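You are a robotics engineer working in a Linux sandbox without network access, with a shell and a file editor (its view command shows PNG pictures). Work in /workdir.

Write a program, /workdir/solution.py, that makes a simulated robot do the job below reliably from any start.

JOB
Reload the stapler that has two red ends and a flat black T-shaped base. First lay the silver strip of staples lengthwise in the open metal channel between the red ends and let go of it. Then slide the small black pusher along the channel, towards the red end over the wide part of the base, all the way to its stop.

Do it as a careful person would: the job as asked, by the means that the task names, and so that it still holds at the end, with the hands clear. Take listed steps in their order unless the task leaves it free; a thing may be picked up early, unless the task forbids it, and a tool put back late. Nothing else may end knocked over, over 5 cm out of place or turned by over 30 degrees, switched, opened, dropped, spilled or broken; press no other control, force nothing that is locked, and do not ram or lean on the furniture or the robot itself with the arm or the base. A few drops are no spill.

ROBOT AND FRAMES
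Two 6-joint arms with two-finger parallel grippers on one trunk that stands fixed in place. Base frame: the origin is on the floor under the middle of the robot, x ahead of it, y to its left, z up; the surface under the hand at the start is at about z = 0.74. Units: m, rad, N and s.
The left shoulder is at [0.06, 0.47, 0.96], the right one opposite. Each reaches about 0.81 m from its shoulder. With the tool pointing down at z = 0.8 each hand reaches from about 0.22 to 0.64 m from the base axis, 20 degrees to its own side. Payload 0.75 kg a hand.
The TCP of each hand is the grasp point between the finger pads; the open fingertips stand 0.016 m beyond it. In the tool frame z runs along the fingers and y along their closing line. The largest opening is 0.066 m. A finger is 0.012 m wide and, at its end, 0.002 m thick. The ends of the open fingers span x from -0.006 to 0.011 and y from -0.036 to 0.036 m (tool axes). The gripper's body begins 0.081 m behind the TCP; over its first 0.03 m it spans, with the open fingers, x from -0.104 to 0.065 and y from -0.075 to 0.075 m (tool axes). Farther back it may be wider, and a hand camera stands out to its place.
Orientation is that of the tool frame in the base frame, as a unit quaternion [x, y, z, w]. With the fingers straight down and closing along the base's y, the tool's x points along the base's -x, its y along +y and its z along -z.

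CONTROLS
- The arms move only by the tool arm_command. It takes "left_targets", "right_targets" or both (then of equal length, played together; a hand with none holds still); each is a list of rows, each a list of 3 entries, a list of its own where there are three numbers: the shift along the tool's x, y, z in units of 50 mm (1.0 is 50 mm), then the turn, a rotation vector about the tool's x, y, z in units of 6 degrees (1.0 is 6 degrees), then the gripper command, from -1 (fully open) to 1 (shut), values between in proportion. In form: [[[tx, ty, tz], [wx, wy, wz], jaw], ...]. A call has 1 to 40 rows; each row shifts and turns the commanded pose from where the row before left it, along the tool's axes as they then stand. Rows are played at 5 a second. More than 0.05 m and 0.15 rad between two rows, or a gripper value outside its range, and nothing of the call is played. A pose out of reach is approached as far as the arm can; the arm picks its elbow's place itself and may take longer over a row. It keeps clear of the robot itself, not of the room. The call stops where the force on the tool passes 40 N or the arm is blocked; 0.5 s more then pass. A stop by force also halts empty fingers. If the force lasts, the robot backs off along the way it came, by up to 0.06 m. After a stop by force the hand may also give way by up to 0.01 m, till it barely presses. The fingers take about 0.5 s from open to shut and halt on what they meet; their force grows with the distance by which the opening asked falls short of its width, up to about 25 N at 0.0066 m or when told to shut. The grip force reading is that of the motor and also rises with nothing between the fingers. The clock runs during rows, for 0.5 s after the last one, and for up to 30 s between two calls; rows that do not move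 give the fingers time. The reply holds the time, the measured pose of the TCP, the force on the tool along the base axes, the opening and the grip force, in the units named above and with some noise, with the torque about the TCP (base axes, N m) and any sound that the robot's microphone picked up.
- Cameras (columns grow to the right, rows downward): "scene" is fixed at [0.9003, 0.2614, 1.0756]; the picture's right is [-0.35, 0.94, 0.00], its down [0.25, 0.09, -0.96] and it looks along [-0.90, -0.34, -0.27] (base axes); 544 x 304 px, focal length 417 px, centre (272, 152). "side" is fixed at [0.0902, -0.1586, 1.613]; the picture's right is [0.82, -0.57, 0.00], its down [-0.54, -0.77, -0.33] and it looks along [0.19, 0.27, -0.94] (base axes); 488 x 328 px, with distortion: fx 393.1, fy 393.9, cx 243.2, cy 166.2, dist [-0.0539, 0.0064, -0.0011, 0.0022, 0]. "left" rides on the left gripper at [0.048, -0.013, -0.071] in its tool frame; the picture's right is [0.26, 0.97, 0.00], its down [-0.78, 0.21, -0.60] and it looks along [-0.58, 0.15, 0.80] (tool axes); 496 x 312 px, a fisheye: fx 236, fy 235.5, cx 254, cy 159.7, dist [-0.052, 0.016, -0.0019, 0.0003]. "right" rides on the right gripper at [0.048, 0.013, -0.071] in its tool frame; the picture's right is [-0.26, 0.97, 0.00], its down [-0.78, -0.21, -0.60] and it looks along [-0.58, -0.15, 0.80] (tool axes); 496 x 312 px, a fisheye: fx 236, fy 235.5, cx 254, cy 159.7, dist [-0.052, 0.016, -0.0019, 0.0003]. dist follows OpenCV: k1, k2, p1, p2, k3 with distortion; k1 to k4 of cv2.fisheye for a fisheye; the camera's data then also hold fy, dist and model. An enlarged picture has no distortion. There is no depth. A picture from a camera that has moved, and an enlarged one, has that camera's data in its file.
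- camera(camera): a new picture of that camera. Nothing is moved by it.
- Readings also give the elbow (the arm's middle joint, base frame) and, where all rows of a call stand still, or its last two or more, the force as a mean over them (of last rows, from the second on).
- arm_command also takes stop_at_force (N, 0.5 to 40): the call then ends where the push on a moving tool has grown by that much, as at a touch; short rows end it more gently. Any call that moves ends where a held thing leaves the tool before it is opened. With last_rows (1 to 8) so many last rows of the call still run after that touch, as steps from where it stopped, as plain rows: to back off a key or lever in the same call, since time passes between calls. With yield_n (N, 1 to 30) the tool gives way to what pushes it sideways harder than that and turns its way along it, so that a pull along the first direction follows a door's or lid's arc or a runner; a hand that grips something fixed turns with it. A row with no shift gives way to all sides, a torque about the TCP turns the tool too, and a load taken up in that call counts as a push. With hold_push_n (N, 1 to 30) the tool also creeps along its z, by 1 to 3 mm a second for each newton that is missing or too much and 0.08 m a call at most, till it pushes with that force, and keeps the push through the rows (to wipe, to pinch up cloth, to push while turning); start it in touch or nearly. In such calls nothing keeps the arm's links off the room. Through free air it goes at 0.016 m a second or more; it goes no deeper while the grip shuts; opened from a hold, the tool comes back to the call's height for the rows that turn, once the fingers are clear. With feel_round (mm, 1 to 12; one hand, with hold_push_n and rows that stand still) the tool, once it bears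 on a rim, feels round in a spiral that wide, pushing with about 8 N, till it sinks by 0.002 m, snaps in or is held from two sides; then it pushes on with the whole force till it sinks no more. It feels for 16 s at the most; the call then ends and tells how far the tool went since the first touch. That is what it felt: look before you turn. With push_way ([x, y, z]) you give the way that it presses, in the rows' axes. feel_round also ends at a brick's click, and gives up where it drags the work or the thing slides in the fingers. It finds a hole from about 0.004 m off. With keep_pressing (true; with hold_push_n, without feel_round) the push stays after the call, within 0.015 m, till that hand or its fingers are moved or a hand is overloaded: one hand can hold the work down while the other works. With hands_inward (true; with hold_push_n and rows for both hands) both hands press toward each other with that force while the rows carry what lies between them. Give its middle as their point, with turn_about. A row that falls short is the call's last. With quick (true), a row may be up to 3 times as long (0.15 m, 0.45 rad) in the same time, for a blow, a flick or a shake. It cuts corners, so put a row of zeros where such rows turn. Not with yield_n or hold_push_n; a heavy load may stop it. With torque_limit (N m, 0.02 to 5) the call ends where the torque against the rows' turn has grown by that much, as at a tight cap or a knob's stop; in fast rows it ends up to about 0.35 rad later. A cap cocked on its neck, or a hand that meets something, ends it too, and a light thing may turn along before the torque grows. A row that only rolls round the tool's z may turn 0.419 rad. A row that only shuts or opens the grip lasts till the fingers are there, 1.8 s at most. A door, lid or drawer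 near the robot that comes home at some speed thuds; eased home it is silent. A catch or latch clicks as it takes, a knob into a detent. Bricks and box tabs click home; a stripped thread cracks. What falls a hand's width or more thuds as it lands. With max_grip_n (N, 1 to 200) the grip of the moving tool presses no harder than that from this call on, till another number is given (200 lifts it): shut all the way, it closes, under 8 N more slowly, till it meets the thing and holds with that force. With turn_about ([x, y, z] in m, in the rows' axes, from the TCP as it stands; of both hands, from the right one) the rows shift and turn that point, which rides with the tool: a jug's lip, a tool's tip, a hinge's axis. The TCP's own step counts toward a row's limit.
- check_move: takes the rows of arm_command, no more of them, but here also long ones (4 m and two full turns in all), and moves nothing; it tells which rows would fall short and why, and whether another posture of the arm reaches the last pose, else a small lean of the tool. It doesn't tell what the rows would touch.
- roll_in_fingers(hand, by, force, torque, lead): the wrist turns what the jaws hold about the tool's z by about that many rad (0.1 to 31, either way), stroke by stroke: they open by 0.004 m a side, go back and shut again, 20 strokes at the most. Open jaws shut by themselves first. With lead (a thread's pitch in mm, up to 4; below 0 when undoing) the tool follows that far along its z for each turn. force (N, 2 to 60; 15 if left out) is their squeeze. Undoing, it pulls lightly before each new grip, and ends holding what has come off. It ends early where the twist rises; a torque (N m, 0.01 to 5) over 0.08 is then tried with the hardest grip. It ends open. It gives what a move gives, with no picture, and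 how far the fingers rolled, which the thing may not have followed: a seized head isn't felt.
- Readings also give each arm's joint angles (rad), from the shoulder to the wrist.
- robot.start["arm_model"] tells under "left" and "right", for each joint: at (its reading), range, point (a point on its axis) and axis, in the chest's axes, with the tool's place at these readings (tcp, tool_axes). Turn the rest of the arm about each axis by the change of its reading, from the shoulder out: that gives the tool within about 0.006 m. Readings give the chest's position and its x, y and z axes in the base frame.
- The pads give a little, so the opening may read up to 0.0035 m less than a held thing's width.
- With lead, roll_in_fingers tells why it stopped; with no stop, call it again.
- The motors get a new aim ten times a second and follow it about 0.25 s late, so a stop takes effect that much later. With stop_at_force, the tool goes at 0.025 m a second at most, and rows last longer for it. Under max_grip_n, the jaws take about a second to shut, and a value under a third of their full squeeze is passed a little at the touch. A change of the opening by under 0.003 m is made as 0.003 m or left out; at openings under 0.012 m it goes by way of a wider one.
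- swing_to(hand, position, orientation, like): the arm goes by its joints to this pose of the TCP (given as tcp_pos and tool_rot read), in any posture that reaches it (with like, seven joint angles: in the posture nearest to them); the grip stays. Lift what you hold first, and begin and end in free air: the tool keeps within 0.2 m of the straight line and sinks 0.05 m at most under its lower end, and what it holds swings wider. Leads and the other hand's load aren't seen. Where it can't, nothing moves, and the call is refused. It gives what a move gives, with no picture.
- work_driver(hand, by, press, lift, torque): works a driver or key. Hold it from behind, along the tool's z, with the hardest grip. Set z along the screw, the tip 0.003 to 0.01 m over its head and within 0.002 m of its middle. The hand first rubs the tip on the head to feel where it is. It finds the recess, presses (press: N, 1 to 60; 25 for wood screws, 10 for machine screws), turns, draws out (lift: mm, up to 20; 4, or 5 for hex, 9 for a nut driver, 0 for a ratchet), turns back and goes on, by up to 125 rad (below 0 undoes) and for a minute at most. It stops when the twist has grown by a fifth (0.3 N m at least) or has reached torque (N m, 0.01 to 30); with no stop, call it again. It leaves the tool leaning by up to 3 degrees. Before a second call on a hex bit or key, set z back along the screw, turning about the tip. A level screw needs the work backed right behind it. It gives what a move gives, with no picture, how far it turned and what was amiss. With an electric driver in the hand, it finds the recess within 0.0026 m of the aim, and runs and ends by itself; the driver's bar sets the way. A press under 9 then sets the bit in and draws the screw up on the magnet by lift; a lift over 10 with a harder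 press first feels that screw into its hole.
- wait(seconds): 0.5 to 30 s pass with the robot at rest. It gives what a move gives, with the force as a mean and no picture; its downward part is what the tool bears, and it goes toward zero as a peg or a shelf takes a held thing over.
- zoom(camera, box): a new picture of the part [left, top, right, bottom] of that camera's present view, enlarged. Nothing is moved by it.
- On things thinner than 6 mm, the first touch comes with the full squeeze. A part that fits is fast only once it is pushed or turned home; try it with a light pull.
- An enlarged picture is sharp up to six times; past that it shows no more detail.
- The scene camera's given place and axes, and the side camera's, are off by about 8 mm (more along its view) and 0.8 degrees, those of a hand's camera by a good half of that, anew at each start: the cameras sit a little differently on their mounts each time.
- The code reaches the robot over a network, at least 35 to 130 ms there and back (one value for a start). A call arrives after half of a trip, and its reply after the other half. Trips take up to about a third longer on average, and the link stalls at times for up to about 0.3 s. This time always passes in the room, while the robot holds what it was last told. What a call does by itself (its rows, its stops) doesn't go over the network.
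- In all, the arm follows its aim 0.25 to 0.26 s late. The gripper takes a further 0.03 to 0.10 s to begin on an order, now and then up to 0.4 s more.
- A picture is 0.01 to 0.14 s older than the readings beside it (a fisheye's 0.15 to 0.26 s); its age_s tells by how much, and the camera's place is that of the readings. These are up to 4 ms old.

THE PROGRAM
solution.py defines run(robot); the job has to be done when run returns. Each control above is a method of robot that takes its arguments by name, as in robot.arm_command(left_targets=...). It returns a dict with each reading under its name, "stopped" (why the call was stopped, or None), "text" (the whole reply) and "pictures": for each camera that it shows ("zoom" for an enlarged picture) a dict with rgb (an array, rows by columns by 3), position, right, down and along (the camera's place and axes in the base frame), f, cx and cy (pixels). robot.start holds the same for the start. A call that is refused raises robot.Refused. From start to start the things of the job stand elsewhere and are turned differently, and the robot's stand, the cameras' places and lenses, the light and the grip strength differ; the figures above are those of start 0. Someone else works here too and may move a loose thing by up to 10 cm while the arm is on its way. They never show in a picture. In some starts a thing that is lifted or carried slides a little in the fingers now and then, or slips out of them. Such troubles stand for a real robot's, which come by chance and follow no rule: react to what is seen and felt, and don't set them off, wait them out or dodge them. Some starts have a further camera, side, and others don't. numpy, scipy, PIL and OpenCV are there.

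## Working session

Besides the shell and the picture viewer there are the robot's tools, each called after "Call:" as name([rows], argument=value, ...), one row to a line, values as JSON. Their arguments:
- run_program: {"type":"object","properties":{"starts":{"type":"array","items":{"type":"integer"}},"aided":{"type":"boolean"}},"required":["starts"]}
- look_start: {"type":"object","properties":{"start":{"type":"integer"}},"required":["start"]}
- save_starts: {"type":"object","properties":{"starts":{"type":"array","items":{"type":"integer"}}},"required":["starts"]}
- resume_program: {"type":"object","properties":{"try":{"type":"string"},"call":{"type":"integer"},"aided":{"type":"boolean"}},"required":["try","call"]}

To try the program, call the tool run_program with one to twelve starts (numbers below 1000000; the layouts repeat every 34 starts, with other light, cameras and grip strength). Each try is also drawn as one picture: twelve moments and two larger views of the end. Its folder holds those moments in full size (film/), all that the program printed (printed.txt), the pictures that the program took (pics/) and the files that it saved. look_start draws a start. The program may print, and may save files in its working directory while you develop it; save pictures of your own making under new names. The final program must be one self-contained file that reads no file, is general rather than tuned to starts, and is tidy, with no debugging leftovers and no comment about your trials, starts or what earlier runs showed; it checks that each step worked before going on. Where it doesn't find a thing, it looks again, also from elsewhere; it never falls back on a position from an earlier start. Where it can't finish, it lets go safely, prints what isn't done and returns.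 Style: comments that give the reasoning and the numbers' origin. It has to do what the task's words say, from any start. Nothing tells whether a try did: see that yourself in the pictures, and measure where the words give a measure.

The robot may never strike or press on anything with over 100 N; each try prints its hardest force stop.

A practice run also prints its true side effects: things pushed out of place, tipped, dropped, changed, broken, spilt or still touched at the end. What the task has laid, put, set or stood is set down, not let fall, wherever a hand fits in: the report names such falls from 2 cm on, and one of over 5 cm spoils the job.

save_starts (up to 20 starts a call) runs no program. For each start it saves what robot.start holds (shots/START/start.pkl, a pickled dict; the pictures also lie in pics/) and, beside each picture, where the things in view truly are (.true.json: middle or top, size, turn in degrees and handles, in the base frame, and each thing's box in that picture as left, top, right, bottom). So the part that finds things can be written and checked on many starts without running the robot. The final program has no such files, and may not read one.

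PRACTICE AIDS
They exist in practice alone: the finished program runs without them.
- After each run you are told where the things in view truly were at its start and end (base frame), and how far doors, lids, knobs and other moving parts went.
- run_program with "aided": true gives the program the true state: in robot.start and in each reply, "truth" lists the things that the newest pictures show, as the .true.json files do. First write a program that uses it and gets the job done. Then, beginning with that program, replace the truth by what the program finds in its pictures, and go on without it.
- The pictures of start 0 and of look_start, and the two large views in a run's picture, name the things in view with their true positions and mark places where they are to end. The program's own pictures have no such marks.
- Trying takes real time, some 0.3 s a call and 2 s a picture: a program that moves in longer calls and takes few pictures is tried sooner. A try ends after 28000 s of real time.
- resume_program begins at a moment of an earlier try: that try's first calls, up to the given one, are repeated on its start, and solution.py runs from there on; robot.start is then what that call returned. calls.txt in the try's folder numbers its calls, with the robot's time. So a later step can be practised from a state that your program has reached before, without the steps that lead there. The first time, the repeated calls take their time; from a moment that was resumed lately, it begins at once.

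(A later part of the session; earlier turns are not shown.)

Call:
run_program(starts=[1087,1088,1091,1094,1097,1101,1103,1109,1112,1113,1119,1120])

```text
start 1087: the program ran to its end; ended at 113 s after 59 calls; force stops 0; side effects: none; picture: runs/029_start1087/film.png
truly, at the start (base frame, m): staple strip middle [0.317, 0.186, 0.744], turned -136.0 degrees; booklet stapler staple channel top [0.34, -0.08, 0.776], turned 180.0 degrees; booklet stapler staple pusher middle [0.34, -0.15, 0.793], slid to 0.0 (shut 0.0, open 0.046); rubber stamp middle [0.5, -0.27, 0.753], turned -90.0 degrees; rubber stamp middle [0.44, -0.34, 0.753], turned -84.0 degrees; open ink pad middle [0.62, -0.32, 0.747], turned -90.0 degrees; gift tag middle [0.633, -0.19, 0.741], turned -85.0 degrees; booklet stapler arm middle [0.34, -0.01, 0.785], turned to -0.0 degrees (shut 0.0, open 5.0); envelope middle [0.46, -0.49, 0.741], turned -88.0 degrees; card scrap middle [0.64, -0.45, 0.741], turned -105.0 degrees; gift tag middle [0.633, -0.1, 0.741], turned -94.0 degrees; booklet stapler middle [0.34, -0.05, 0.765], turned 180.0 degrees; eyelet press lever middle [0.821, -0.12, 0.941], turned to -0.0 degrees (shut 0.0, open 46.0); corner rounder lever middle [0.851, -0.362, 0.912], turned to -0.0 degrees (shut 0.0, open 46.0); ink cube middle [0.54, 0.12, 0.755], turned -100.0 degrees; card blank middle [0.46, 0.26, 0.741], turned -91.0 degrees
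truly, at the end (base frame, m): staple strip middle [0.341, -0.048, 0.78], turned 0.0 degrees; booklet stapler staple channel top [0.34, -0.08, 0.776], turned 180.0 degrees; booklet stapler staple pusher middle [0.34, -0.104, 0.793], slid to 0.046 (shut 0.0, open 0.046); card blank middle [0.46, 0.42, 0.741], turned -88.0 degrees; rubber stamp middle [0.44, -0.34, 0.753], turned -84.0 degrees; envelope middle [0.46, -0.49, 0.741], turned -88.0 degrees; card scrap middle [0.47, 0.59, 0.741], turned -80.0 degrees; card blank middle [0.46, 0.26, 0.741], turned -91.0 degrees; rubber stamp middle [0.5, -0.27, 0.753], turned -90.0 degrees; card scrap middle [0.46, 0.67, 0.742], turned -65.0 degrees; powdered card middle [0.47, -0.67, 0.741], turned -92.0 degrees; card scrap middle [0.47, 0.68, 0.741], turned -110.0 degrees; die press die lid middle [0.6, 0.626, 0.8], turned to -0.7 degrees (shut 0.0, open 115.0); die press cutting plate middle [0.6, 0.63, 0.791], slid to 0.0 (shut 0.0, open 0.28); card scrap middle [0.64, -0.45, 0.741], turned -105.0 degrees; open ink pad middle [0.62, -0.32, 0.747], turned -90.0 degrees
truly, parts that move: booklet stapler staple pusher slides from 0 (shut) to 46 (open) mm: 0 at the start, 0 to 46 on the way, 46 at the end; booklet stapler arm turns from 0 (shut) to 5 (open) degrees: -0 at the start, -0 to -0 on the way, -0 at the end; eyelet press lever turns from 0 (shut) to 46 (open) degrees: -0 at the start, -0 to -0 on the way, -0 at the end; corner rounder lever turns from 0 (shut) to 46 (open) degrees: -0 at the start, -0 to -0 on the way, -0 at the end; die press die lid turns from 0 (shut) to 115 (open) degrees: -0.7 at the start, -0.7 to -0.7 on the way, -0.7 at the end; die press cutting plate slides from 0 (shut) to 280 (open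) mm: 0 at the start, 0 to 0 on the way, 0 at the end; stamp platform lid turns from 0 (shut) to 168 (open) degrees: -0.8 at the start, -0.8 to -0.8 on the way, -0.8 at the end
Done: the strip lies in the channel and the pusher is at its stop.

start 1088: the program ran to its end; ended at 107 s after 59 calls; force stops 0; side effects: none; picture: runs/029_start1088/film.png
truly, at the start (base frame, m): staple strip middle [0.303, 0.213, 0.744], turned -53.0 degrees; booklet stapler staple channel top [0.34, -0.08, 0.776], turned 180.0 degrees; booklet stapler staple pusher middle [0.34, -0.15, 0.793], slid to 0.0 (shut 0.0, open 0.046); booklet stapler arm middle [0.34, -0.01, 0.785], turned to -0.0 degrees (shut 0.0, open 5.0); booklet stapler middle [0.34, -0.05, 0.765], turned 180.0 degrees; rubber stamp middle [0.5, -0.27, 0.753], turned -90.0 degrees; rubber stamp middle [0.44, -0.34, 0.753], turned -84.0 degrees; ink cube middle [0.54, 0.12, 0.755], turned -100.0 degrees; card blank middle [0.46, 0.26, 0.741], turned -91.0 degrees; gift tag middle [0.633, -0.19, 0.741], turned -85.0 degrees; open ink pad middle [0.62, -0.32, 0.747], turned -90.0 degrees; gift tag middle [0.633, -0.1, 0.741], turned -94.0 degrees; envelope middle [0.46, -0.49, 0.741], turned -88.0 degrees; card blank middle [0.46, 0.42, 0.741], turned -88.0 degrees; card blank middle [0.62, 0.3, 0.741], turned -91.0 degrees; stamp platform lid middle [0.702, 0.09, 0.762], turned to -0.8 degrees (shut 0.0, open 168.0)
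truly, at the end (base frame, m): staple strip middle [0.34, -0.048, 0.78], turned 0.0 degrees; booklet stapler staple channel top [0.34, -0.08, 0.776], turned 180.0 degrees; booklet stapler staple pusher middle [0.34, -0.104, 0.793], slid to 0.046 (shut 0.0, open 0.046); rubber stamp middle [0.44, -0.34, 0.753], turned -84.0 degrees; envelope middle [0.46, -0.49, 0.741], turned -88.0 degrees; card blank middle [0.46, 0.42, 0.741], turned -88.0 degrees; card scrap middle [0.47, 0.59, 0.741], turned -80.0 degrees; rubber stamp middle [0.5, -0.27, 0.753], turned -90.0 degrees; card blank middle [0.46, 0.26, 0.741], turned -91.0 degrees; card scrap middle [0.46, 0.67, 0.742], turned -65.0 degrees; powdered card middle [0.47, -0.67, 0.741], turned -92.0 degrees; card scrap middle [0.47, 0.68, 0.741], turned -110.0 degrees; die press die lid middle [0.6, 0.626, 0.8], turned to -0.7 degrees (shut 0.0, open 115.0); die press cutting plate middle [0.6, 0.63, 0.791], slid to 0.0 (shut 0.0, open 0.28); card scrap middle [0.64, -0.45, 0.741], turned -105.0 degrees; open ink pad middle [0.62, -0.32, 0.747], turned -90.0 degrees
truly, parts that move: booklet stapler staple pusher slides from 0 (shut) to 46 (open) mm: 0 at the start, 0 to 46 on the way, 46 at the end; booklet stapler arm turns from 0 (shut) to 5 (open) degrees: -0 at the start, -0 to -0 on the way, -0 at the end; stamp platform lid turns from 0 (shut) to 168 (open) degrees: -0.8 at the start, -0.8 to -0.8 on the way, -0.8 at the end; die press die lid turns from 0 (shut) to 115 (open) degrees: -0.7 at the start, -0.7 to -0.7 on the way, -0.7 at the end; die press cutting plate slides from 0 (shut) to 280 (open) mm: 0 at the start, 0 to 0 on the way, 0 at the end
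Done: the strip lies in the channel and the pusher is at its stop.

start 1091: the program ran to its end; ended at 112 s after 63 calls; force stops 0; side effects: none; picture: runs/029_start1091/film.png
truly, at the start (base frame, m): staple strip middle [0.358, 0.228, 0.744], turned -141.0 degrees; booklet stapler staple channel top [0.39, -0.08, 0.776], turned 180.0 degrees; booklet stapler staple pusher middle [0.39, -0.15, 0.793], slid to 0.0 (shut 0.0, open 0.046); booklet stapler arm middle [0.39, -0.01, 0.785], turned to -0.0 degrees (shut 0.0, open 5.0); rubber stamp middle [0.49, -0.34, 0.753], turned -84.0 degrees; rubber stamp middle [0.55, -0.27, 0.753], turned -90.0 degrees; booklet stapler middle [0.39, -0.05, 0.765], turned 180.0 degrees; card blank middle [0.51, 0.26, 0.741], turned -91.0 degrees; ink cube middle [0.59, 0.12, 0.755], turned -100.0 degrees; gift tag middle [0.683, -0.19, 0.741], turned -85.0 degrees; open ink pad middle [0.67, -0.32, 0.747], turned -90.0 degrees; gift tag middle [0.683, -0.1, 0.741], turned -94.0 degrees; envelope middle [0.51, -0.49, 0.741], turned -88.0 degrees; card blank middle [0.51, 0.42, 0.741], turned -88.0 degrees
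truly, at the end (base frame, m): staple strip middle [0.39, -0.048, 0.78], turned 0.0 degrees; booklet stapler staple channel top [0.39, -0.08, 0.776], turned 180.0 degrees; booklet stapler staple pusher middle [0.39, -0.104, 0.793], slid to 0.046 (shut 0.0, open 0.046); rubber stamp middle [0.49, -0.34, 0.753], turned -84.0 degrees; card blank middle [0.51, 0.42, 0.741], turned -88.0 degrees; envelope middle [0.51, -0.49, 0.741], turned -88.0 degrees; card scrap middle [0.52, 0.59, 0.741], turned -80.0 degrees; card blank middle [0.51, 0.26, 0.741], turned -91.0 degrees; rubber stamp middle [0.55, -0.27, 0.753], turned -90.0 degrees; card scrap middle [0.51, 0.67, 0.742], turned -65.0 degrees; powdered card middle [0.52, -0.67, 0.741], turned -92.0 degrees; card scrap middle [0.52, 0.68, 0.741], turned -110.0 degrees; die press die lid middle [0.65, 0.626, 0.8], turned to -0.7 degrees (shut 0.0, open 115.0); die press cutting plate middle [0.65, 0.63, 0.791], slid to 0.0 (shut 0.0, open 0.28); open ink pad middle [0.67, -0.32, 0.747], turned -90.0 degrees; card scrap middle [0.69, -0.45, 0.741], turned -105.0 degrees
truly, parts that move: booklet stapler staple pusher slides from 0 (shut) to 46 (open) mm: 0 at the start, 0 to 46 on the way, 46 at the end; booklet stapler arm turns from 0 (shut) to 5 (open) degrees: -0 at the start, -0 to -0 on the way, -0 at the end; die press die lid turns from 0 (shut) to 115 (open) degrees: -0.7 at the start, -0.7 to -0.7 on the way, -0.7 at the end; die press cutting plate slides from 0 (shut) to 280 (open) mm: 0 at the start, 0 to 0 on the way, 0 at the end; stamp platform lid turns from 0 (shut) to 168 (open) degrees: -0.8 at the start, -0.8 to -0.8 on the way, -0.8 at the end
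Done: the strip lies in the channel and the pusher is at its stop.

start 1094: the program ran to its end; ended at 107 s after 63 calls; force stops 0; side effects: none; picture: runs/029_start1094/film.png
truly, at the start (base frame, m): staple strip middle [0.289, 0.188, 0.744], turned -95.0 degrees; booklet stapler staple channel top [0.34, -0.03, 0.776], turned 180.0 degrees; booklet stapler staple pusher middle [0.34, -0.1, 0.793], slid to 0.0 (shut 0.0, open 0.046); booklet stapler arm middle [0.34, 0.04, 0.785], turned to -0.0 degrees (shut 0.0, open 5.0); booklet stapler middle [0.34, 0.0, 0.765], turned 180.0 degrees; rubber stamp middle [0.44, -0.29, 0.753], turned -84.0 degrees; ink cube middle [0.54, 0.17, 0.755], turned -100.0 degrees; rubber stamp middle [0.5, -0.22, 0.753], turned -90.0 degrees; card blank middle [0.46, 0.31, 0.741], turned -91.0 degrees; envelope middle [0.46, -0.44, 0.741], turned -88.0 degrees; open ink pad middle [0.62, -0.27, 0.747], turned -90.0 degrees; gift tag middle [0.633, -0.14, 0.741], turned -85.0 degrees
truly, at the end (base frame, m): staple strip middle [0.342, 0.002, 0.78], turned 0.0 degrees; booklet stapler staple channel top [0.34, -0.03, 0.776], turned 180.0 degrees; booklet stapler staple pusher middle [0.34, -0.054, 0.793], slid to 0.046 (shut 0.0, open 0.046); envelope middle [0.46, -0.44, 0.741], turned -88.0 degrees; card blank middle [0.46, 0.47, 0.741], turned -88.0 degrees; rubber stamp middle [0.44, -0.29, 0.753], turned -84.0 degrees; card blank middle [0.46, 0.31, 0.741], turned -91.0 degrees; powdered card middle [0.47, -0.62, 0.741], turned -92.0 degrees; card scrap middle [0.47, 0.64, 0.741], turned -80.0 degrees; rubber stamp middle [0.5, -0.22, 0.753], turned -90.0 degrees; card scrap middle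 [0.46, 0.72, 0.742], turned -65.0 degrees; card blank middle [0.62, 0.35, 0.741], turned -91.0 degrees; card scrap middle [0.64, -0.4, 0.741], turned -105.0 degrees; card scrap middle [0.47, 0.73, 0.741], turned -110.0 degrees; die press die lid middle [0.6, 0.676, 0.8], turned to -0.7 degrees (shut 0.0, open 115.0); die press cutting plate middle [0.6, 0.68, 0.791], slid to 0.0 (shut 0.0, open 0.28)
truly, parts that move: booklet stapler staple pusher slides from 0 (shut) to 46 (open) mm: 0 at the start, 0 to 46 on the way, 46 at the end; booklet stapler arm turns from 0 (shut) to 5 (open) degrees: -0 at the start, -0 to -0 on the way, -0 at the end; die press die lid turns from 0 (shut) to 115 (open) degrees: -0.7 at the start, -0.7 to -0.7 on the way, -0.7 at the end; die press cutting plate slides from 0 (shut) to 280 (open) mm: 0 at the start, 0 to 0 on the way, 0 at the end; stamp platform lid turns from 0 (shut) to 168 (open) degrees: -0.8 at the start, -0.8 to -0.8 on the way, -0.8 at the end
Done: the strip lies in the channel and the pusher is at its stop.

start 1097: the program ran to its end; ended at 108 s after 62 calls; force stops 0; side effects: none; picture: runs/029_start1097/film.png
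truly, at the start (base frame, m): staple strip middle [0.238, 0.239, 0.744], turned -16.0 degrees; booklet stapler staple channel top [0.34, -0.08, 0.776], turned 180.0 degrees; booklet stapler staple pusher middle [0.34, -0.15, 0.793], slid to 0.0 (shut 0.0, open 0.046); booklet stapler arm middle [0.34, -0.01, 0.785], turned to -0.0 degrees (shut 0.0, open 5.0); ink cube middle [0.54, 0.12, 0.755], turned -100.0 degrees; rubber stamp middle [0.5, -0.27, 0.753], turned -90.0 degrees; booklet stapler middle [0.34, -0.05, 0.765], turned 180.0 degrees; card blank middle [0.46, 0.26, 0.741], turned -91.0 degrees; rubber stamp middle [0.44, -0.34, 0.753], turned -84.0 degrees; gift tag middle [0.633, -0.19, 0.741], turned -85.0 degrees; gift tag middle [0.633, -0.1, 0.741], turned -94.0 degrees; open ink pad middle [0.62, -0.32, 0.747], turned -90.0 degrees; card blank middle [0.62, 0.3, 0.741], turned -91.0 degrees; card blank middle [0.46, 0.42, 0.741], turned -88.0 degrees; stamp platform lid middle [0.702, 0.09, 0.762], turned to -0.8 degrees (shut 0.0, open 168.0); stamp platform middle [0.71, 0.09, 0.753], turned -90.0 degrees
truly, at the end (base frame, m): staple strip middle [0.337, -0.048, 0.78], turned 0.0 degrees; booklet stapler staple channel top [0.34, -0.08, 0.776], turned 180.0 degrees; booklet stapler staple pusher middle [0.34, -0.104, 0.793], slid to 0.046 (shut 0.0, open 0.046); rubber stamp middle [0.44, -0.34, 0.753], turned -84.0 degrees; envelope middle [0.46, -0.49, 0.741], turned -88.0 degrees; card blank middle [0.46, 0.42, 0.741], turned -88.0 degrees; card scrap middle [0.47, 0.59, 0.741], turned -80.0 degrees; card blank middle [0.46, 0.26, 0.741], turned -91.0 degrees; rubber stamp middle [0.5, -0.27, 0.753], turned -90.0 degrees; card scrap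 middle [0.46, 0.67, 0.742], turned -65.0 degrees; powdered card middle [0.47, -0.67, 0.741], turned -92.0 degrees; card scrap middle [0.47, 0.68, 0.741], turned -110.0 degrees; die press die lid middle [0.6, 0.626, 0.8], turned to -0.7 degrees (shut 0.0, open 115.0); die press cutting plate middle [0.6, 0.63, 0.791], slid to 0.0 (shut 0.0, open 0.28); card scrap middle [0.64, -0.45, 0.741], turned -105.0 degrees; open ink pad middle [0.62, -0.32, 0.747], turned -90.0 degrees
truly, parts that move: booklet stapler staple pusher slides from 0 (shut) to 46 (open) mm: 0 at the start, 0 to 46 on the way, 46 at the end; booklet stapler arm turns from 0 (shut) to 5 (open) degrees: -0 at the start, -0 to -0 on the way, -0 at the end; stamp platform lid turns from 0 (shut) to 168 (open) degrees: -0.8 at the start, -0.8 to -0.8 on the way, -0.8 at the end; die press die lid turns from 0 (shut) to 115 (open) degrees: -0.7 at the start, -0.7 to -0.7 on the way, -0.7 at the end; die press cutting plate slides from 0 (shut) to 280 (open) mm: 0 at the start, 0 to 0 on the way, 0 at the end
Done: the strip lies in the channel and the pusher is at its stop.

start 1101: the program ran to its end; ended at 149 s after 100 calls; force stops 0; side effects: none; picture: runs/029_start1101/film.png
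truly, at the start (base frame, m): staple strip middle [0.384, 0.292, 0.744], turned 92.0 degrees; booklet stapler staple channel top [0.39, -0.08, 0.776], turned 180.0 degrees; booklet stapler staple pusher middle [0.39, -0.15, 0.793], slid to 0.0 (shut 0.0, open 0.046); booklet stapler arm middle [0.39, -0.01, 0.785], turned to -0.0 degrees (shut 0.0, open 5.0); card blank middle [0.51, 0.26, 0.741], turned -91.0 degrees; booklet stapler middle [0.39, -0.05, 0.765], turned 180.0 degrees; ink cube middle [0.59, 0.12, 0.755], turned -100.0 degrees; card blank middle [0.51, 0.42, 0.741], turned -88.0 degrees; card blank middle [0.67, 0.3, 0.741], turned -91.0 degrees; stamp platform lid middle [0.752, 0.09, 0.762], turned to -0.8 degrees (shut 0.0, open 168.0); rubber stamp middle [0.49, -0.34, 0.753], turned -84.0 degrees; rubber stamp middle [0.55, -0.27, 0.753], turned -90.0 degrees
truly, at the end (base frame, m): staple strip middle [0.39, -0.048, 0.78], turned -180.0 degrees; booklet stapler staple channel top [0.391, -0.08, 0.776], turned -180.0 degrees; booklet stapler staple pusher middle [0.391, -0.104, 0.793], slid to 0.046 (shut 0.0, open 0.046); rubber stamp middle [0.49, -0.34, 0.753], turned -84.0 degrees; envelope middle [0.51, -0.49, 0.741], turned -88.0 degrees; card blank middle [0.51, 0.42, 0.741], turned -88.0 degrees; card scrap middle [0.52, 0.59, 0.741], turned -80.0 degrees; card blank middle [0.51, 0.26, 0.741], turned -91.0 degrees; rubber stamp middle [0.55, -0.27, 0.753], turned -90.0 degrees; powdered card middle [0.52, -0.67, 0.741], turned -92.0 degrees; card scrap middle [0.51, 0.67, 0.742], turned -65.0 degrees; card scrap middle [0.52, 0.68, 0.741], turned -110.0 degrees; die press die lid middle [0.65, 0.626, 0.8], turned to -0.7 degrees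 (shut 0.0, open 115.0); die press cutting plate middle [0.65, 0.63, 0.791], slid to 0.0 (shut 0.0, open 0.28); card scrap middle [0.69, -0.45, 0.741], turned -105.0 degrees; open ink pad middle [0.67, -0.32, 0.747], turned -90.0 degrees
truly, parts that move: booklet stapler staple pusher slides from 0 (shut) to 46 (open) mm: 0 at the start, 0 to 46 on the way, 46 at the end; booklet stapler arm turns from 0 (shut) to 5 (open) degrees: -0 at the start, -0 to -0 on the way, -0 at the end; stamp platform lid turns from 0 (shut) to 168 (open) degrees: -0.8 at the start, -0.8 to -0.8 on the way, -0.8 at the end; die press die lid turns from 0 (shut) to 115 (open) degrees: -0.7 at the start, -0.7 to -0.7 on the way, -0.7 at the end; die press cutting plate slides from 0 (shut) to 280 (open) mm: 0 at the start, 0 to 0 on the way, 0 at the end
Setback: the strip is not where it was
Done: the strip lies in the channel and the pusher is at its stop.

start 1103: the program ran to its end; ended at 164 s after 100 calls; force stops 0; side effects: none; picture: runs/029_start1103/film.png
truly, at the start (base frame, m): staple strip middle [0.541, 0.251, 0.744], turned -155.0 degrees; booklet stapler staple channel top [0.396, -0.085, 0.776], turned 135.0 degrees; booklet stapler staple pusher middle [0.346, -0.134, 0.793], slid to 0.0 (shut 0.0, open 0.046); booklet stapler arm middle [0.446, -0.035, 0.785], turned to -0.0 degrees (shut 0.0, open 5.0); booklet stapler middle [0.417, -0.064, 0.765], turned 135.0 degrees; rubber stamp middle [0.375, -0.332, 0.753], turned -135.0 degrees; rubber stamp middle [0.283, -0.339, 0.753], turned -129.0 degrees; gift tag middle [0.526, -0.37, 0.741], turned -130.0 degrees; gift tag middle [0.589, -0.306, 0.741], turned -139.0 degrees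; open ink pad middle [0.424, -0.453, 0.747], turned -135.0 degrees
truly, at the end (base frame, m): staple strip middle [0.418, -0.062, 0.78], turned -45.0 degrees; booklet stapler staple channel top [0.396, -0.085, 0.776], turned 135.0 degrees; booklet stapler staple pusher middle [0.38, -0.102, 0.793], slid to 0.046 (shut 0.0, open 0.046); open ink pad middle [0.424, -0.453, 0.747], turned -135.0 degrees; rubber stamp middle [0.283, -0.339, 0.753], turned -129.0 degrees; rubber stamp middle [0.375, -0.332, 0.753], turned -135.0 degrees; card scrap middle [0.346, -0.559, 0.741], turned -150.0 degrees; envelope middle [0.191, -0.46, 0.741], turned -133.0 degrees; gift tag middle [0.526, -0.37, 0.741], turned -130.0 degrees; corner rounder lever middle [0.558, -0.646, 0.912], turned to -0.0 degrees (shut 0.0, open 46.0); wax seal stamp middle [0.318, -0.7, 0.782], turned -135.0 degrees; corner rounder ram middle [0.571, -0.655, 0.822], slid to -0.0 (shut 0.0, open 0.024); wax spoon middle [0.437, -0.719, 0.796], turned -135.0 degrees; corner rounder middle [0.566, -0.594, 0.8], turned -127.0 degrees; gift tag middle [0.589, -0.306, 0.741], turned -139.0 degrees; eyelet press lever middle [0.708, -0.453, 0.941], turned to -0.0 degrees (shut 0.0, open 46.0)
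truly, parts that move: booklet stapler staple pusher slides from 0 (shut) to 46 (open) mm: 0 at the start, 0 to 46 on the way, 46 at the end; booklet stapler arm turns from 0 (shut) to 5 (open) degrees: -0 at the start, -0 to -0 on the way, -0 at the end; corner rounder lever turns from 0 (shut) to 46 (open) degrees: -0 at the start, -0 to -0 on the way, -0 at the end; eyelet press lever turns from 0 (shut) to 46 (open) degrees: -0 at the start, -0 to -0 on the way, -0 at the end; corner rounder ram slides from 0 (shut) to 24 (open) mm: -0 at the start, -0 to -0 on the way, -0 at the end; stamp platform lid turns from 0 (shut) to 168 (open) degrees: -0.8 at the start, -0.8 to -0.8 on the way, -0.8 at the end
Done: the strip lies in the channel and the pusher is at its stop.

start 1109: the program ran to its end; ended at 110 s after 72 calls; force stops 0; side effects: none; picture: runs/029_start1109/film.png
truly, at the start (base frame, m): staple strip middle [0.233, 0.187, 0.744], turned -64.0 degrees; booklet stapler staple channel top [0.34, -0.08, 0.776], turned 180.0 degrees; booklet stapler staple pusher middle [0.34, -0.15, 0.793], slid to 0.0 (shut 0.0, open 0.046); booklet stapler arm middle [0.34, -0.01, 0.785], turned to -0.0 degrees (shut 0.0, open 5.0); booklet stapler middle [0.34, -0.05, 0.765], turned 180.0 degrees; rubber stamp middle [0.44, -0.34, 0.753], turned -84.0 degrees; ink cube middle [0.54, 0.12, 0.755], turned -100.0 degrees; rubber stamp middle [0.5, -0.27, 0.753], turned -90.0 degrees; card blank middle [0.46, 0.26, 0.741], turned -91.0 degrees; envelope middle [0.46, -0.49, 0.741], turned -88.0 degrees; open ink pad middle [0.62, -0.32, 0.747], turned -90.0 degrees; gift tag middle [0.633, -0.19, 0.741], turned -85.0 degrees; card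 blank middle [0.46, 0.42, 0.741], turned -88.0 degrees; card blank middle [0.62, 0.3, 0.741], turned -91.0 degrees; gift tag middle [0.633, -0.1, 0.741], turned -94.0 degrees; stamp platform lid middle [0.702, 0.09, 0.762], turned to -0.8 degrees (shut 0.0, open 168.0)
truly, at the end (base frame, m): staple strip middle [0.342, -0.048, 0.78], turned 0.0 degrees; booklet stapler staple channel top [0.34, -0.08, 0.776], turned 180.0 degrees; booklet stapler staple pusher middle [0.34, -0.104, 0.793], slid to 0.046 (shut 0.0, open 0.046); card blank middle [0.46, 0.42, 0.741], turned -88.0 degrees; rubber stamp middle [0.44, -0.34, 0.753], turned -84.0 degrees; envelope middle [0.46, -0.49, 0.741], turned -88.0 degrees; card scrap middle [0.47, 0.59, 0.741], turned -80.0 degrees; card blank middle [0.46, 0.26, 0.741], turned -91.0 degrees; rubber stamp middle [0.5, -0.27, 0.753], turned -90.0 degrees; card scrap middle [0.46, 0.67, 0.742], turned -65.0 degrees; powdered card middle [0.47, -0.67, 0.741], turned -92.0 degrees; card scrap middle [0.47, 0.68, 0.741], turned -110.0 degrees; die press die lid middle [0.6, 0.626, 0.8], turned to -0.7 degrees (shut 0.0, open 115.0); die press cutting plate middle [0.6, 0.63, 0.791], slid to 0.0 (shut 0.0, open 0.28); card scrap middle [0.64, -0.45, 0.741], turned -105.0 degrees; open ink pad middle [0.62, -0.32, 0.747], turned -90.0 degrees
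truly, parts that move: booklet stapler staple pusher slides from 0 (shut) to 46 (open) mm: 0 at the start, 0 to 46 on the way, 46 at the end; booklet stapler arm turns from 0 (shut) to 5 (open) degrees: -0 at the start, -0 to -0 on the way, -0 at the end; stamp platform lid turns from 0 (shut) to 168 (open) degrees: -0.8 at the start, -0.8 to -0.8 on the way, -0.8 at the end; die press die lid turns from 0 (shut) to 115 (open) degrees: -0.7 at the start, -0.7 to -0.7 on the way, -0.7 at the end; die press cutting plate slides from 0 (shut) to 280 (open) mm: 0 at the start, 0 to 0 on the way, 0 at the end
Done: the strip lies in the channel and the pusher is at its stop.

start 1112: the program ran to its end; ended at 151 s after 88 calls; force stops 0; side effects: none; picture: runs/029_start1112/film.png
truly, at the start (base frame, m): staple strip middle [0.588, 0.258, 0.744], turned -142.0 degrees; booklet stapler staple channel top [0.396, -0.085, 0.776], turned 135.0 degrees; booklet stapler staple pusher middle [0.346, -0.134, 0.793], slid to 0.0 (shut 0.0, open 0.046); booklet stapler arm middle [0.446, -0.035, 0.785], turned to -0.0 degrees (shut 0.0, open 5.0); booklet stapler middle [0.417, -0.064, 0.765], turned 135.0 degrees; rubber stamp middle [0.375, -0.332, 0.753], turned -135.0 degrees; rubber stamp middle [0.283, -0.339, 0.753], turned -129.0 degrees; gift tag middle [0.526, -0.37, 0.741], turned -130.0 degrees; gift tag middle [0.589, -0.306, 0.741], turned -139.0 degrees; open ink pad middle [0.424, -0.453, 0.747], turned -135.0 degrees; envelope middle [0.191, -0.46, 0.741], turned -133.0 degrees; ink cube middle [0.679, -0.085, 0.755], turned -145.0 degrees
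truly, at the end (base frame, m): staple strip middle [0.419, -0.063, 0.78], turned -45.0 degrees; booklet stapler staple channel top [0.396, -0.085, 0.776], turned 135.0 degrees; booklet stapler staple pusher middle [0.379, -0.102, 0.793], slid to 0.046 (shut 0.0, open 0.046); open ink pad middle [0.424, -0.453, 0.747], turned -135.0 degrees; rubber stamp middle [0.283, -0.339, 0.753], turned -129.0 degrees; rubber stamp middle [0.375, -0.332, 0.753], turned -135.0 degrees; card scrap middle [0.346, -0.559, 0.741], turned -150.0 degrees; envelope middle [0.191, -0.46, 0.741], turned -133.0 degrees; gift tag middle [0.526, -0.37, 0.741], turned -130.0 degrees; corner rounder lever middle [0.558, -0.646, 0.912], turned to -0.0 degrees (shut 0.0, open 46.0); wax seal stamp middle [0.318, -0.7, 0.782], turned -135.0 degrees; wax spoon middle [0.437, -0.719, 0.796], turned -135.0 degrees; corner rounder middle [0.566, -0.594, 0.8], turned -127.0 degrees; gift tag middle [0.589, -0.306, 0.741], turned -139.0 degrees; powdered card middle [0.071, -0.594, 0.741], turned -137.0 degrees; eyelet press lever middle [0.708, -0.453, 0.941], turned to -0.0 degrees (shut 0.0, open 46.0)
truly, parts that move: booklet stapler staple pusher slides from 0 (shut) to 46 (open) mm: 0 at the start, 0 to 46 on the way, 46 at the end; booklet stapler arm turns from 0 (shut) to 5 (open) degrees: -0 at the start, -0 to 0.4 on the way, -0 at the end; corner rounder lever turns from 0 (shut) to 46 (open) degrees: -0 at the start, -0 to -0 on the way, -0 at the end; corner rounder ram slides from 0 (shut) to 24 (open) mm: -0 at the start, -0 to -0 on the way, -0 at the end; stamp platform lid turns from 0 (shut) to 168 (open) degrees: -0.8 at the start, -0.8 to -0.8 on the way, -0.8 at the end; eyelet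 press lever turns from 0 (shut) to 46 (open) degrees: -0 at the start, -0 to -0 on the way, -0 at the end
Done: the strip lies in the channel and the pusher is at its stop.

start 1113: the program ran to its end; ended at 137 s after 91 calls; force stops 0; side effects: none; picture: runs/029_start1113/film.png
truly, at the start (base frame, m): staple strip middle [0.251, 0.153, 0.744], turned -15.0 degrees; booklet stapler staple channel top [0.34, -0.13, 0.776], turned 180.0 degrees; booklet stapler staple pusher middle [0.34, -0.2, 0.793], slid to 0.0 (shut 0.0, open 0.046); booklet stapler arm middle [0.34, -0.06, 0.785], turned to -0.0 degrees (shut 0.0, open 5.0); booklet stapler middle [0.34, -0.1, 0.765], turned 180.0 degrees; rubber stamp middle [0.44, -0.39, 0.753], turned -84.0 degrees; rubber stamp middle [0.5, -0.32, 0.753], turned -90.0 degrees; card blank middle [0.46, 0.21, 0.741], turned -91.0 degrees; ink cube middle [0.54, 0.07, 0.755], turned -100.0 degrees; open ink pad middle [0.62, -0.37, 0.747], turned -90.0 degrees; gift tag middle [0.633, -0.24, 0.741], turned -85.0 degrees; envelope middle [0.46, -0.54, 0.741], turned -88.0 degrees; gift tag middle [0.633, -0.15, 0.741], turned -94.0 degrees; card blank middle [0.46, 0.37, 0.741], turned -88.0 degrees; card blank middle [0.62, 0.25, 0.741], turned -91.0 degrees; card scrap middle [0.64, -0.5, 0.741], turned -105.0 degrees
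truly, at the end (base frame, m): staple strip middle [0.34, -0.096, 0.78], turned 0.0 degrees; booklet stapler staple channel top [0.34, -0.128, 0.776], turned 180.0 degrees; booklet stapler staple pusher middle [0.34, -0.152, 0.793], slid to 0.046 (shut 0.0, open 0.046); rubber stamp middle [0.44, -0.39, 0.753], turned -84.0 degrees; card blank middle [0.46, 0.37, 0.741], turned -88.0 degrees; envelope middle [0.46, -0.54, 0.741], turned -88.0 degrees; card scrap middle [0.47, 0.54, 0.741], turned -80.0 degrees; rubber stamp middle [0.5, -0.32, 0.753], turned -90.0 degrees; card scrap middle [0.46, 0.62, 0.742], turned -65.0 degrees; card scrap middle [0.47, 0.63, 0.741], turned -110.0 degrees; die press die lid middle [0.6, 0.576, 0.8], turned to -0.7 degrees (shut 0.0, open 115.0); die press cutting plate middle [0.6, 0.58, 0.791], slid to 0.0 (shut 0.0, open 0.28); card blank middle [0.46, 0.21, 0.741], turned -91.0 degrees; open ink pad middle [0.62, -0.37, 0.747], turned -90.0 degrees; powdered card middle [0.47, -0.72, 0.741], turned -92.0 degrees; card scrap middle [0.64, -0.5, 0.741], turned -105.0 degrees
truly, parts that move: booklet stapler staple pusher slides from 0 (shut) to 46 (open) mm: 0 at the start, 0 to 46 on the way, 46 at the end; booklet stapler arm turns from 0 (shut) to 5 (open) degrees: -0 at the start, -0 to -0 on the way, -0 at the end; die press die lid turns from 0 (shut) to 115 (open) degrees: -0.7 at the start, -0.7 to -0.7 on the way, -0.7 at the end; die press cutting plate slides from 0 (shut) to 280 (open) mm: 0 at the start, 0 to 0 on the way, 0 at the end; stamp platform lid turns from 0 (shut) to 168 (open) degrees: -0.8 at the start, -0.8 to -0.8 on the way, -0.8 at the end
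Setback: the strip is not where it was
Done: the strip lies in the channel and the pusher is at its stop.

start 1119: the program ran to its end; ended at 110 s after 63 calls; force stops 0; side effects: none; picture: runs/029_start1119/film.png
truly, at the start (base frame, m): staple strip middle [0.297, 0.214, 0.744], turned 89.0 degrees; booklet stapler staple channel top [0.34, -0.08, 0.776], turned 180.0 degrees; booklet stapler staple pusher middle [0.34, -0.15, 0.793], slid to 0.0 (shut 0.0, open 0.046); booklet stapler arm middle [0.34, -0.01, 0.785], turned to -0.0 degrees (shut 0.0, open 5.0); rubber stamp middle [0.5, -0.27, 0.753], turned -90.0 degrees; rubber stamp middle [0.44, -0.34, 0.753], turned -84.0 degrees; booklet stapler middle [0.34, -0.05, 0.765], turned 180.0 degrees; ink cube middle [0.54, 0.12, 0.755], turned -100.0 degrees; card blank middle [0.46, 0.26, 0.741], turned -91.0 degrees; gift tag middle [0.633, -0.19, 0.741], turned -85.0 degrees; open ink pad middle [0.62, -0.32, 0.747], turned -90.0 degrees; gift tag middle [0.633, -0.1, 0.741], turned -94.0 degrees; envelope middle [0.46, -0.49, 0.741], turned -88.0 degrees
truly, at the end (base frame, m): staple strip middle [0.341, -0.048, 0.78], turned -180.0 degrees; booklet stapler staple channel top [0.34, -0.08, 0.776], turned 180.0 degrees; booklet stapler staple pusher middle [0.34, -0.104, 0.793], slid to 0.046 (shut 0.0, open 0.046); card blank middle [0.46, 0.42, 0.741], turned -88.0 degrees; envelope middle [0.46, -0.49, 0.741], turned -88.0 degrees; rubber stamp middle [0.44, -0.34, 0.753], turned -84.0 degrees; card scrap middle [0.47, 0.59, 0.741], turned -80.0 degrees; card blank middle [0.46, 0.26, 0.741], turned -91.0 degrees; rubber stamp middle [0.5, -0.27, 0.753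], turned -90.0 degrees; powdered card middle [0.47, -0.67, 0.741], turned -92.0 degrees; card scrap middle [0.46, 0.67, 0.742], turned -65.0 degrees; card scrap middle [0.47, 0.68, 0.741], turned -110.0 degrees; die press die lid middle [0.6, 0.626, 0.8], turned to -0.7 degrees (shut 0.0, open 115.0); die press cutting plate middle [0.6, 0.63, 0.791], slid to 0.0 (shut 0.0, open 0.28); card scrap middle [0.64, -0.45, 0.741], turned -105.0 degrees; open ink pad middle [0.62, -0.32, 0.747], turned -90.0 degrees
truly, parts that move: booklet stapler staple pusher slides from 0 (shut) to 46 (open) mm: 0 at the start, 0 to 46 on the way, 46 at the end; booklet stapler arm turns from 0 (shut) to 5 (open) degrees: -0 at the start, -0 to -0 on the way, -0 at the end; die press die lid turns from 0 (shut) to 115 (open) degrees: -0.7 at the start, -0.7 to -0.7 on the way, -0.7 at the end; die press cutting plate slides from 0 (shut) to 280 (open) mm: 0 at the start, 0 to 0 on the way, 0 at the end; stamp platform lid turns from 0 (shut) to 168 (open) degrees: -0.8 at the start, -0.8 to -0.8 on the way, -0.8 at the end
Done: the strip lies in the channel and the pusher is at its stop.

start 1120: the program ran to its end; ended at 156 s after 89 calls; force stops 0; side effects: none; picture: runs/029_start1120/film.png
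truly, at the start (base frame, m): staple strip middle [0.489, 0.216, 0.744], turned 16.0 degrees; booklet stapler staple channel top [0.396, -0.085, 0.776], turned 135.0 degrees; booklet stapler staple pusher middle [0.346, -0.134, 0.793], slid to 0.0 (shut 0.0, open 0.046); booklet stapler arm middle [0.446, -0.035, 0.785], turned to -0.0 degrees (shut 0.0, open 5.0); booklet stapler middle [0.417, -0.064, 0.765], turned 135.0 degrees; rubber stamp middle [0.375, -0.332, 0.753], turned -135.0 degrees; rubber stamp middle [0.283, -0.339, 0.753], turned -129.0 degrees; gift tag middle [0.526, -0.37, 0.741], turned -130.0 degrees; gift tag middle [0.589, -0.306, 0.741], turned -139.0 degrees; open ink pad middle [0.424, -0.453, 0.747], turned -135.0 degrees; ink cube middle [0.679, -0.085, 0.755], turned -145.0 degrees; envelope middle [0.191, -0.46, 0.741], turned -133.0 degrees; eyelet press lever middle [0.708, -0.453, 0.941], turned to -0.0 degrees (shut 0.0, open 46.0); card scrap middle [0.346, -0.559, 0.741], turned -150.0 degrees
truly, at the end (base frame, m): staple strip middle [0.418, -0.062, 0.78], turned -45.0 degrees; booklet stapler staple channel top [0.396, -0.085, 0.776], turned 135.0 degrees; booklet stapler staple pusher middle [0.379, -0.102, 0.793], slid to 0.0457 (shut 0.0, open 0.046); open ink pad middle [0.424, -0.453, 0.747], turned -135.0 degrees; rubber stamp middle [0.283, -0.339, 0.753], turned -129.0 degrees; rubber stamp middle [0.375, -0.332, 0.753], turned -135.0 degrees; card scrap middle [0.346, -0.559, 0.741], turned -150.0 degrees; envelope middle [0.191, -0.46, 0.741], turned -133.0 degrees; gift tag middle [0.526, -0.37, 0.741], turned -130.0 degrees; corner rounder lever middle [0.558, -0.646, 0.912], turned to -0.0 degrees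 (shut 0.0, open 46.0); wax seal stamp middle [0.318, -0.7, 0.782], turned -135.0 degrees; corner rounder ram middle [0.571, -0.655, 0.822], slid to -0.0 (shut 0.0, open 0.024); wax spoon middle [0.437, -0.719, 0.796], turned -135.0 degrees; corner rounder middle [0.566, -0.594, 0.8], turned -127.0 degrees; gift tag middle [0.589, -0.306, 0.741], turned -139.0 degrees; powdered card middle [0.071, -0.594, 0.741], turned -137.0 degrees
truly, parts that move: booklet stapler staple pusher slides from 0 (shut) to 46 (open) mm: 0 at the start, 0 to 45.7 on the way, 45.7 at the end; booklet stapler arm turns from 0 (shut) to 5 (open) degrees: -0 at the start, -0 to -0 on the way, -0 at the end; eyelet press lever turns from 0 (shut) to 46 (open) degrees: -0 at the start, -0 to -0 on the way, -0 at the end; corner rounder lever turns from 0 (shut) to 46 (open) degrees: -0 at the start, -0 to -0 on the way, -0 at the end; corner rounder ram slides from 0 (shut) to 24 (open) mm: -0 at the start, -0 to -0 on the way, -0 at the end; stamp platform lid turns from 0 (shut) to 168 (open) degrees: -0.8 at the start, -0.8 to -0.8 on the way, -0.8 at the end
Done: the strip lies in the channel and the pusher is at its stop.
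```

```bash
cd /workdir && cmp solution.py dev/solution_v29.py && echo same && python3 -m py_compile solution.py && wc -l solution.py && grep -n -i -E "open\(|pickle|truth|imwrite|savez|\.save\(" solution.py; ls runs | tail -14
```

```text
same
1496 solution.py
027_start1086
028_start1085
029_start1087
029_start1088
029_start1091
029_start1094
029_start1097
029_start1101
029_start1103
029_start1109
029_start1112
029_start1113
029_start1119
029_start1120
```

View /workdir/runs/029_start1120/film.png

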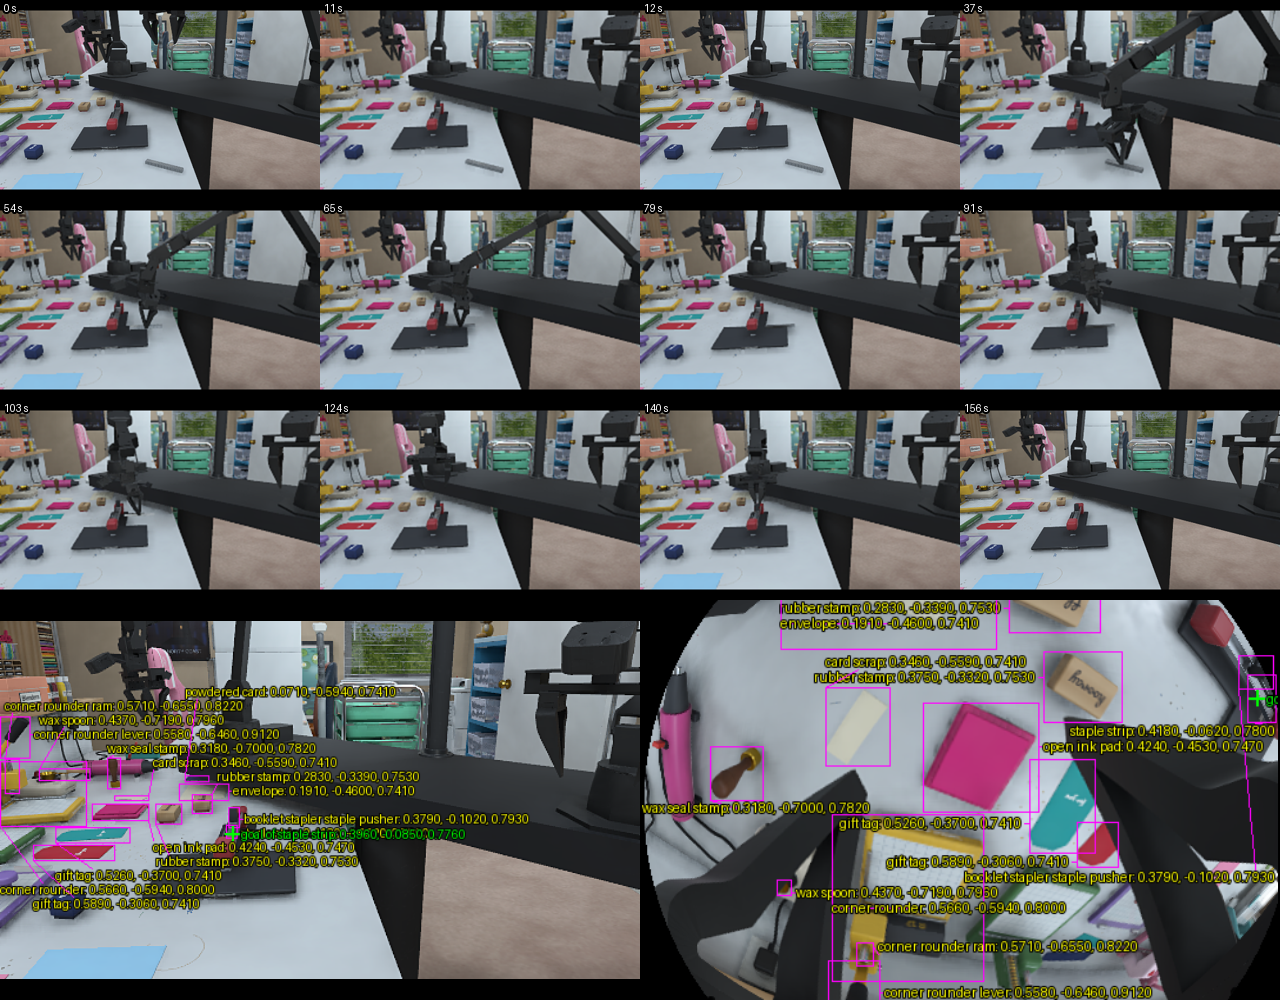

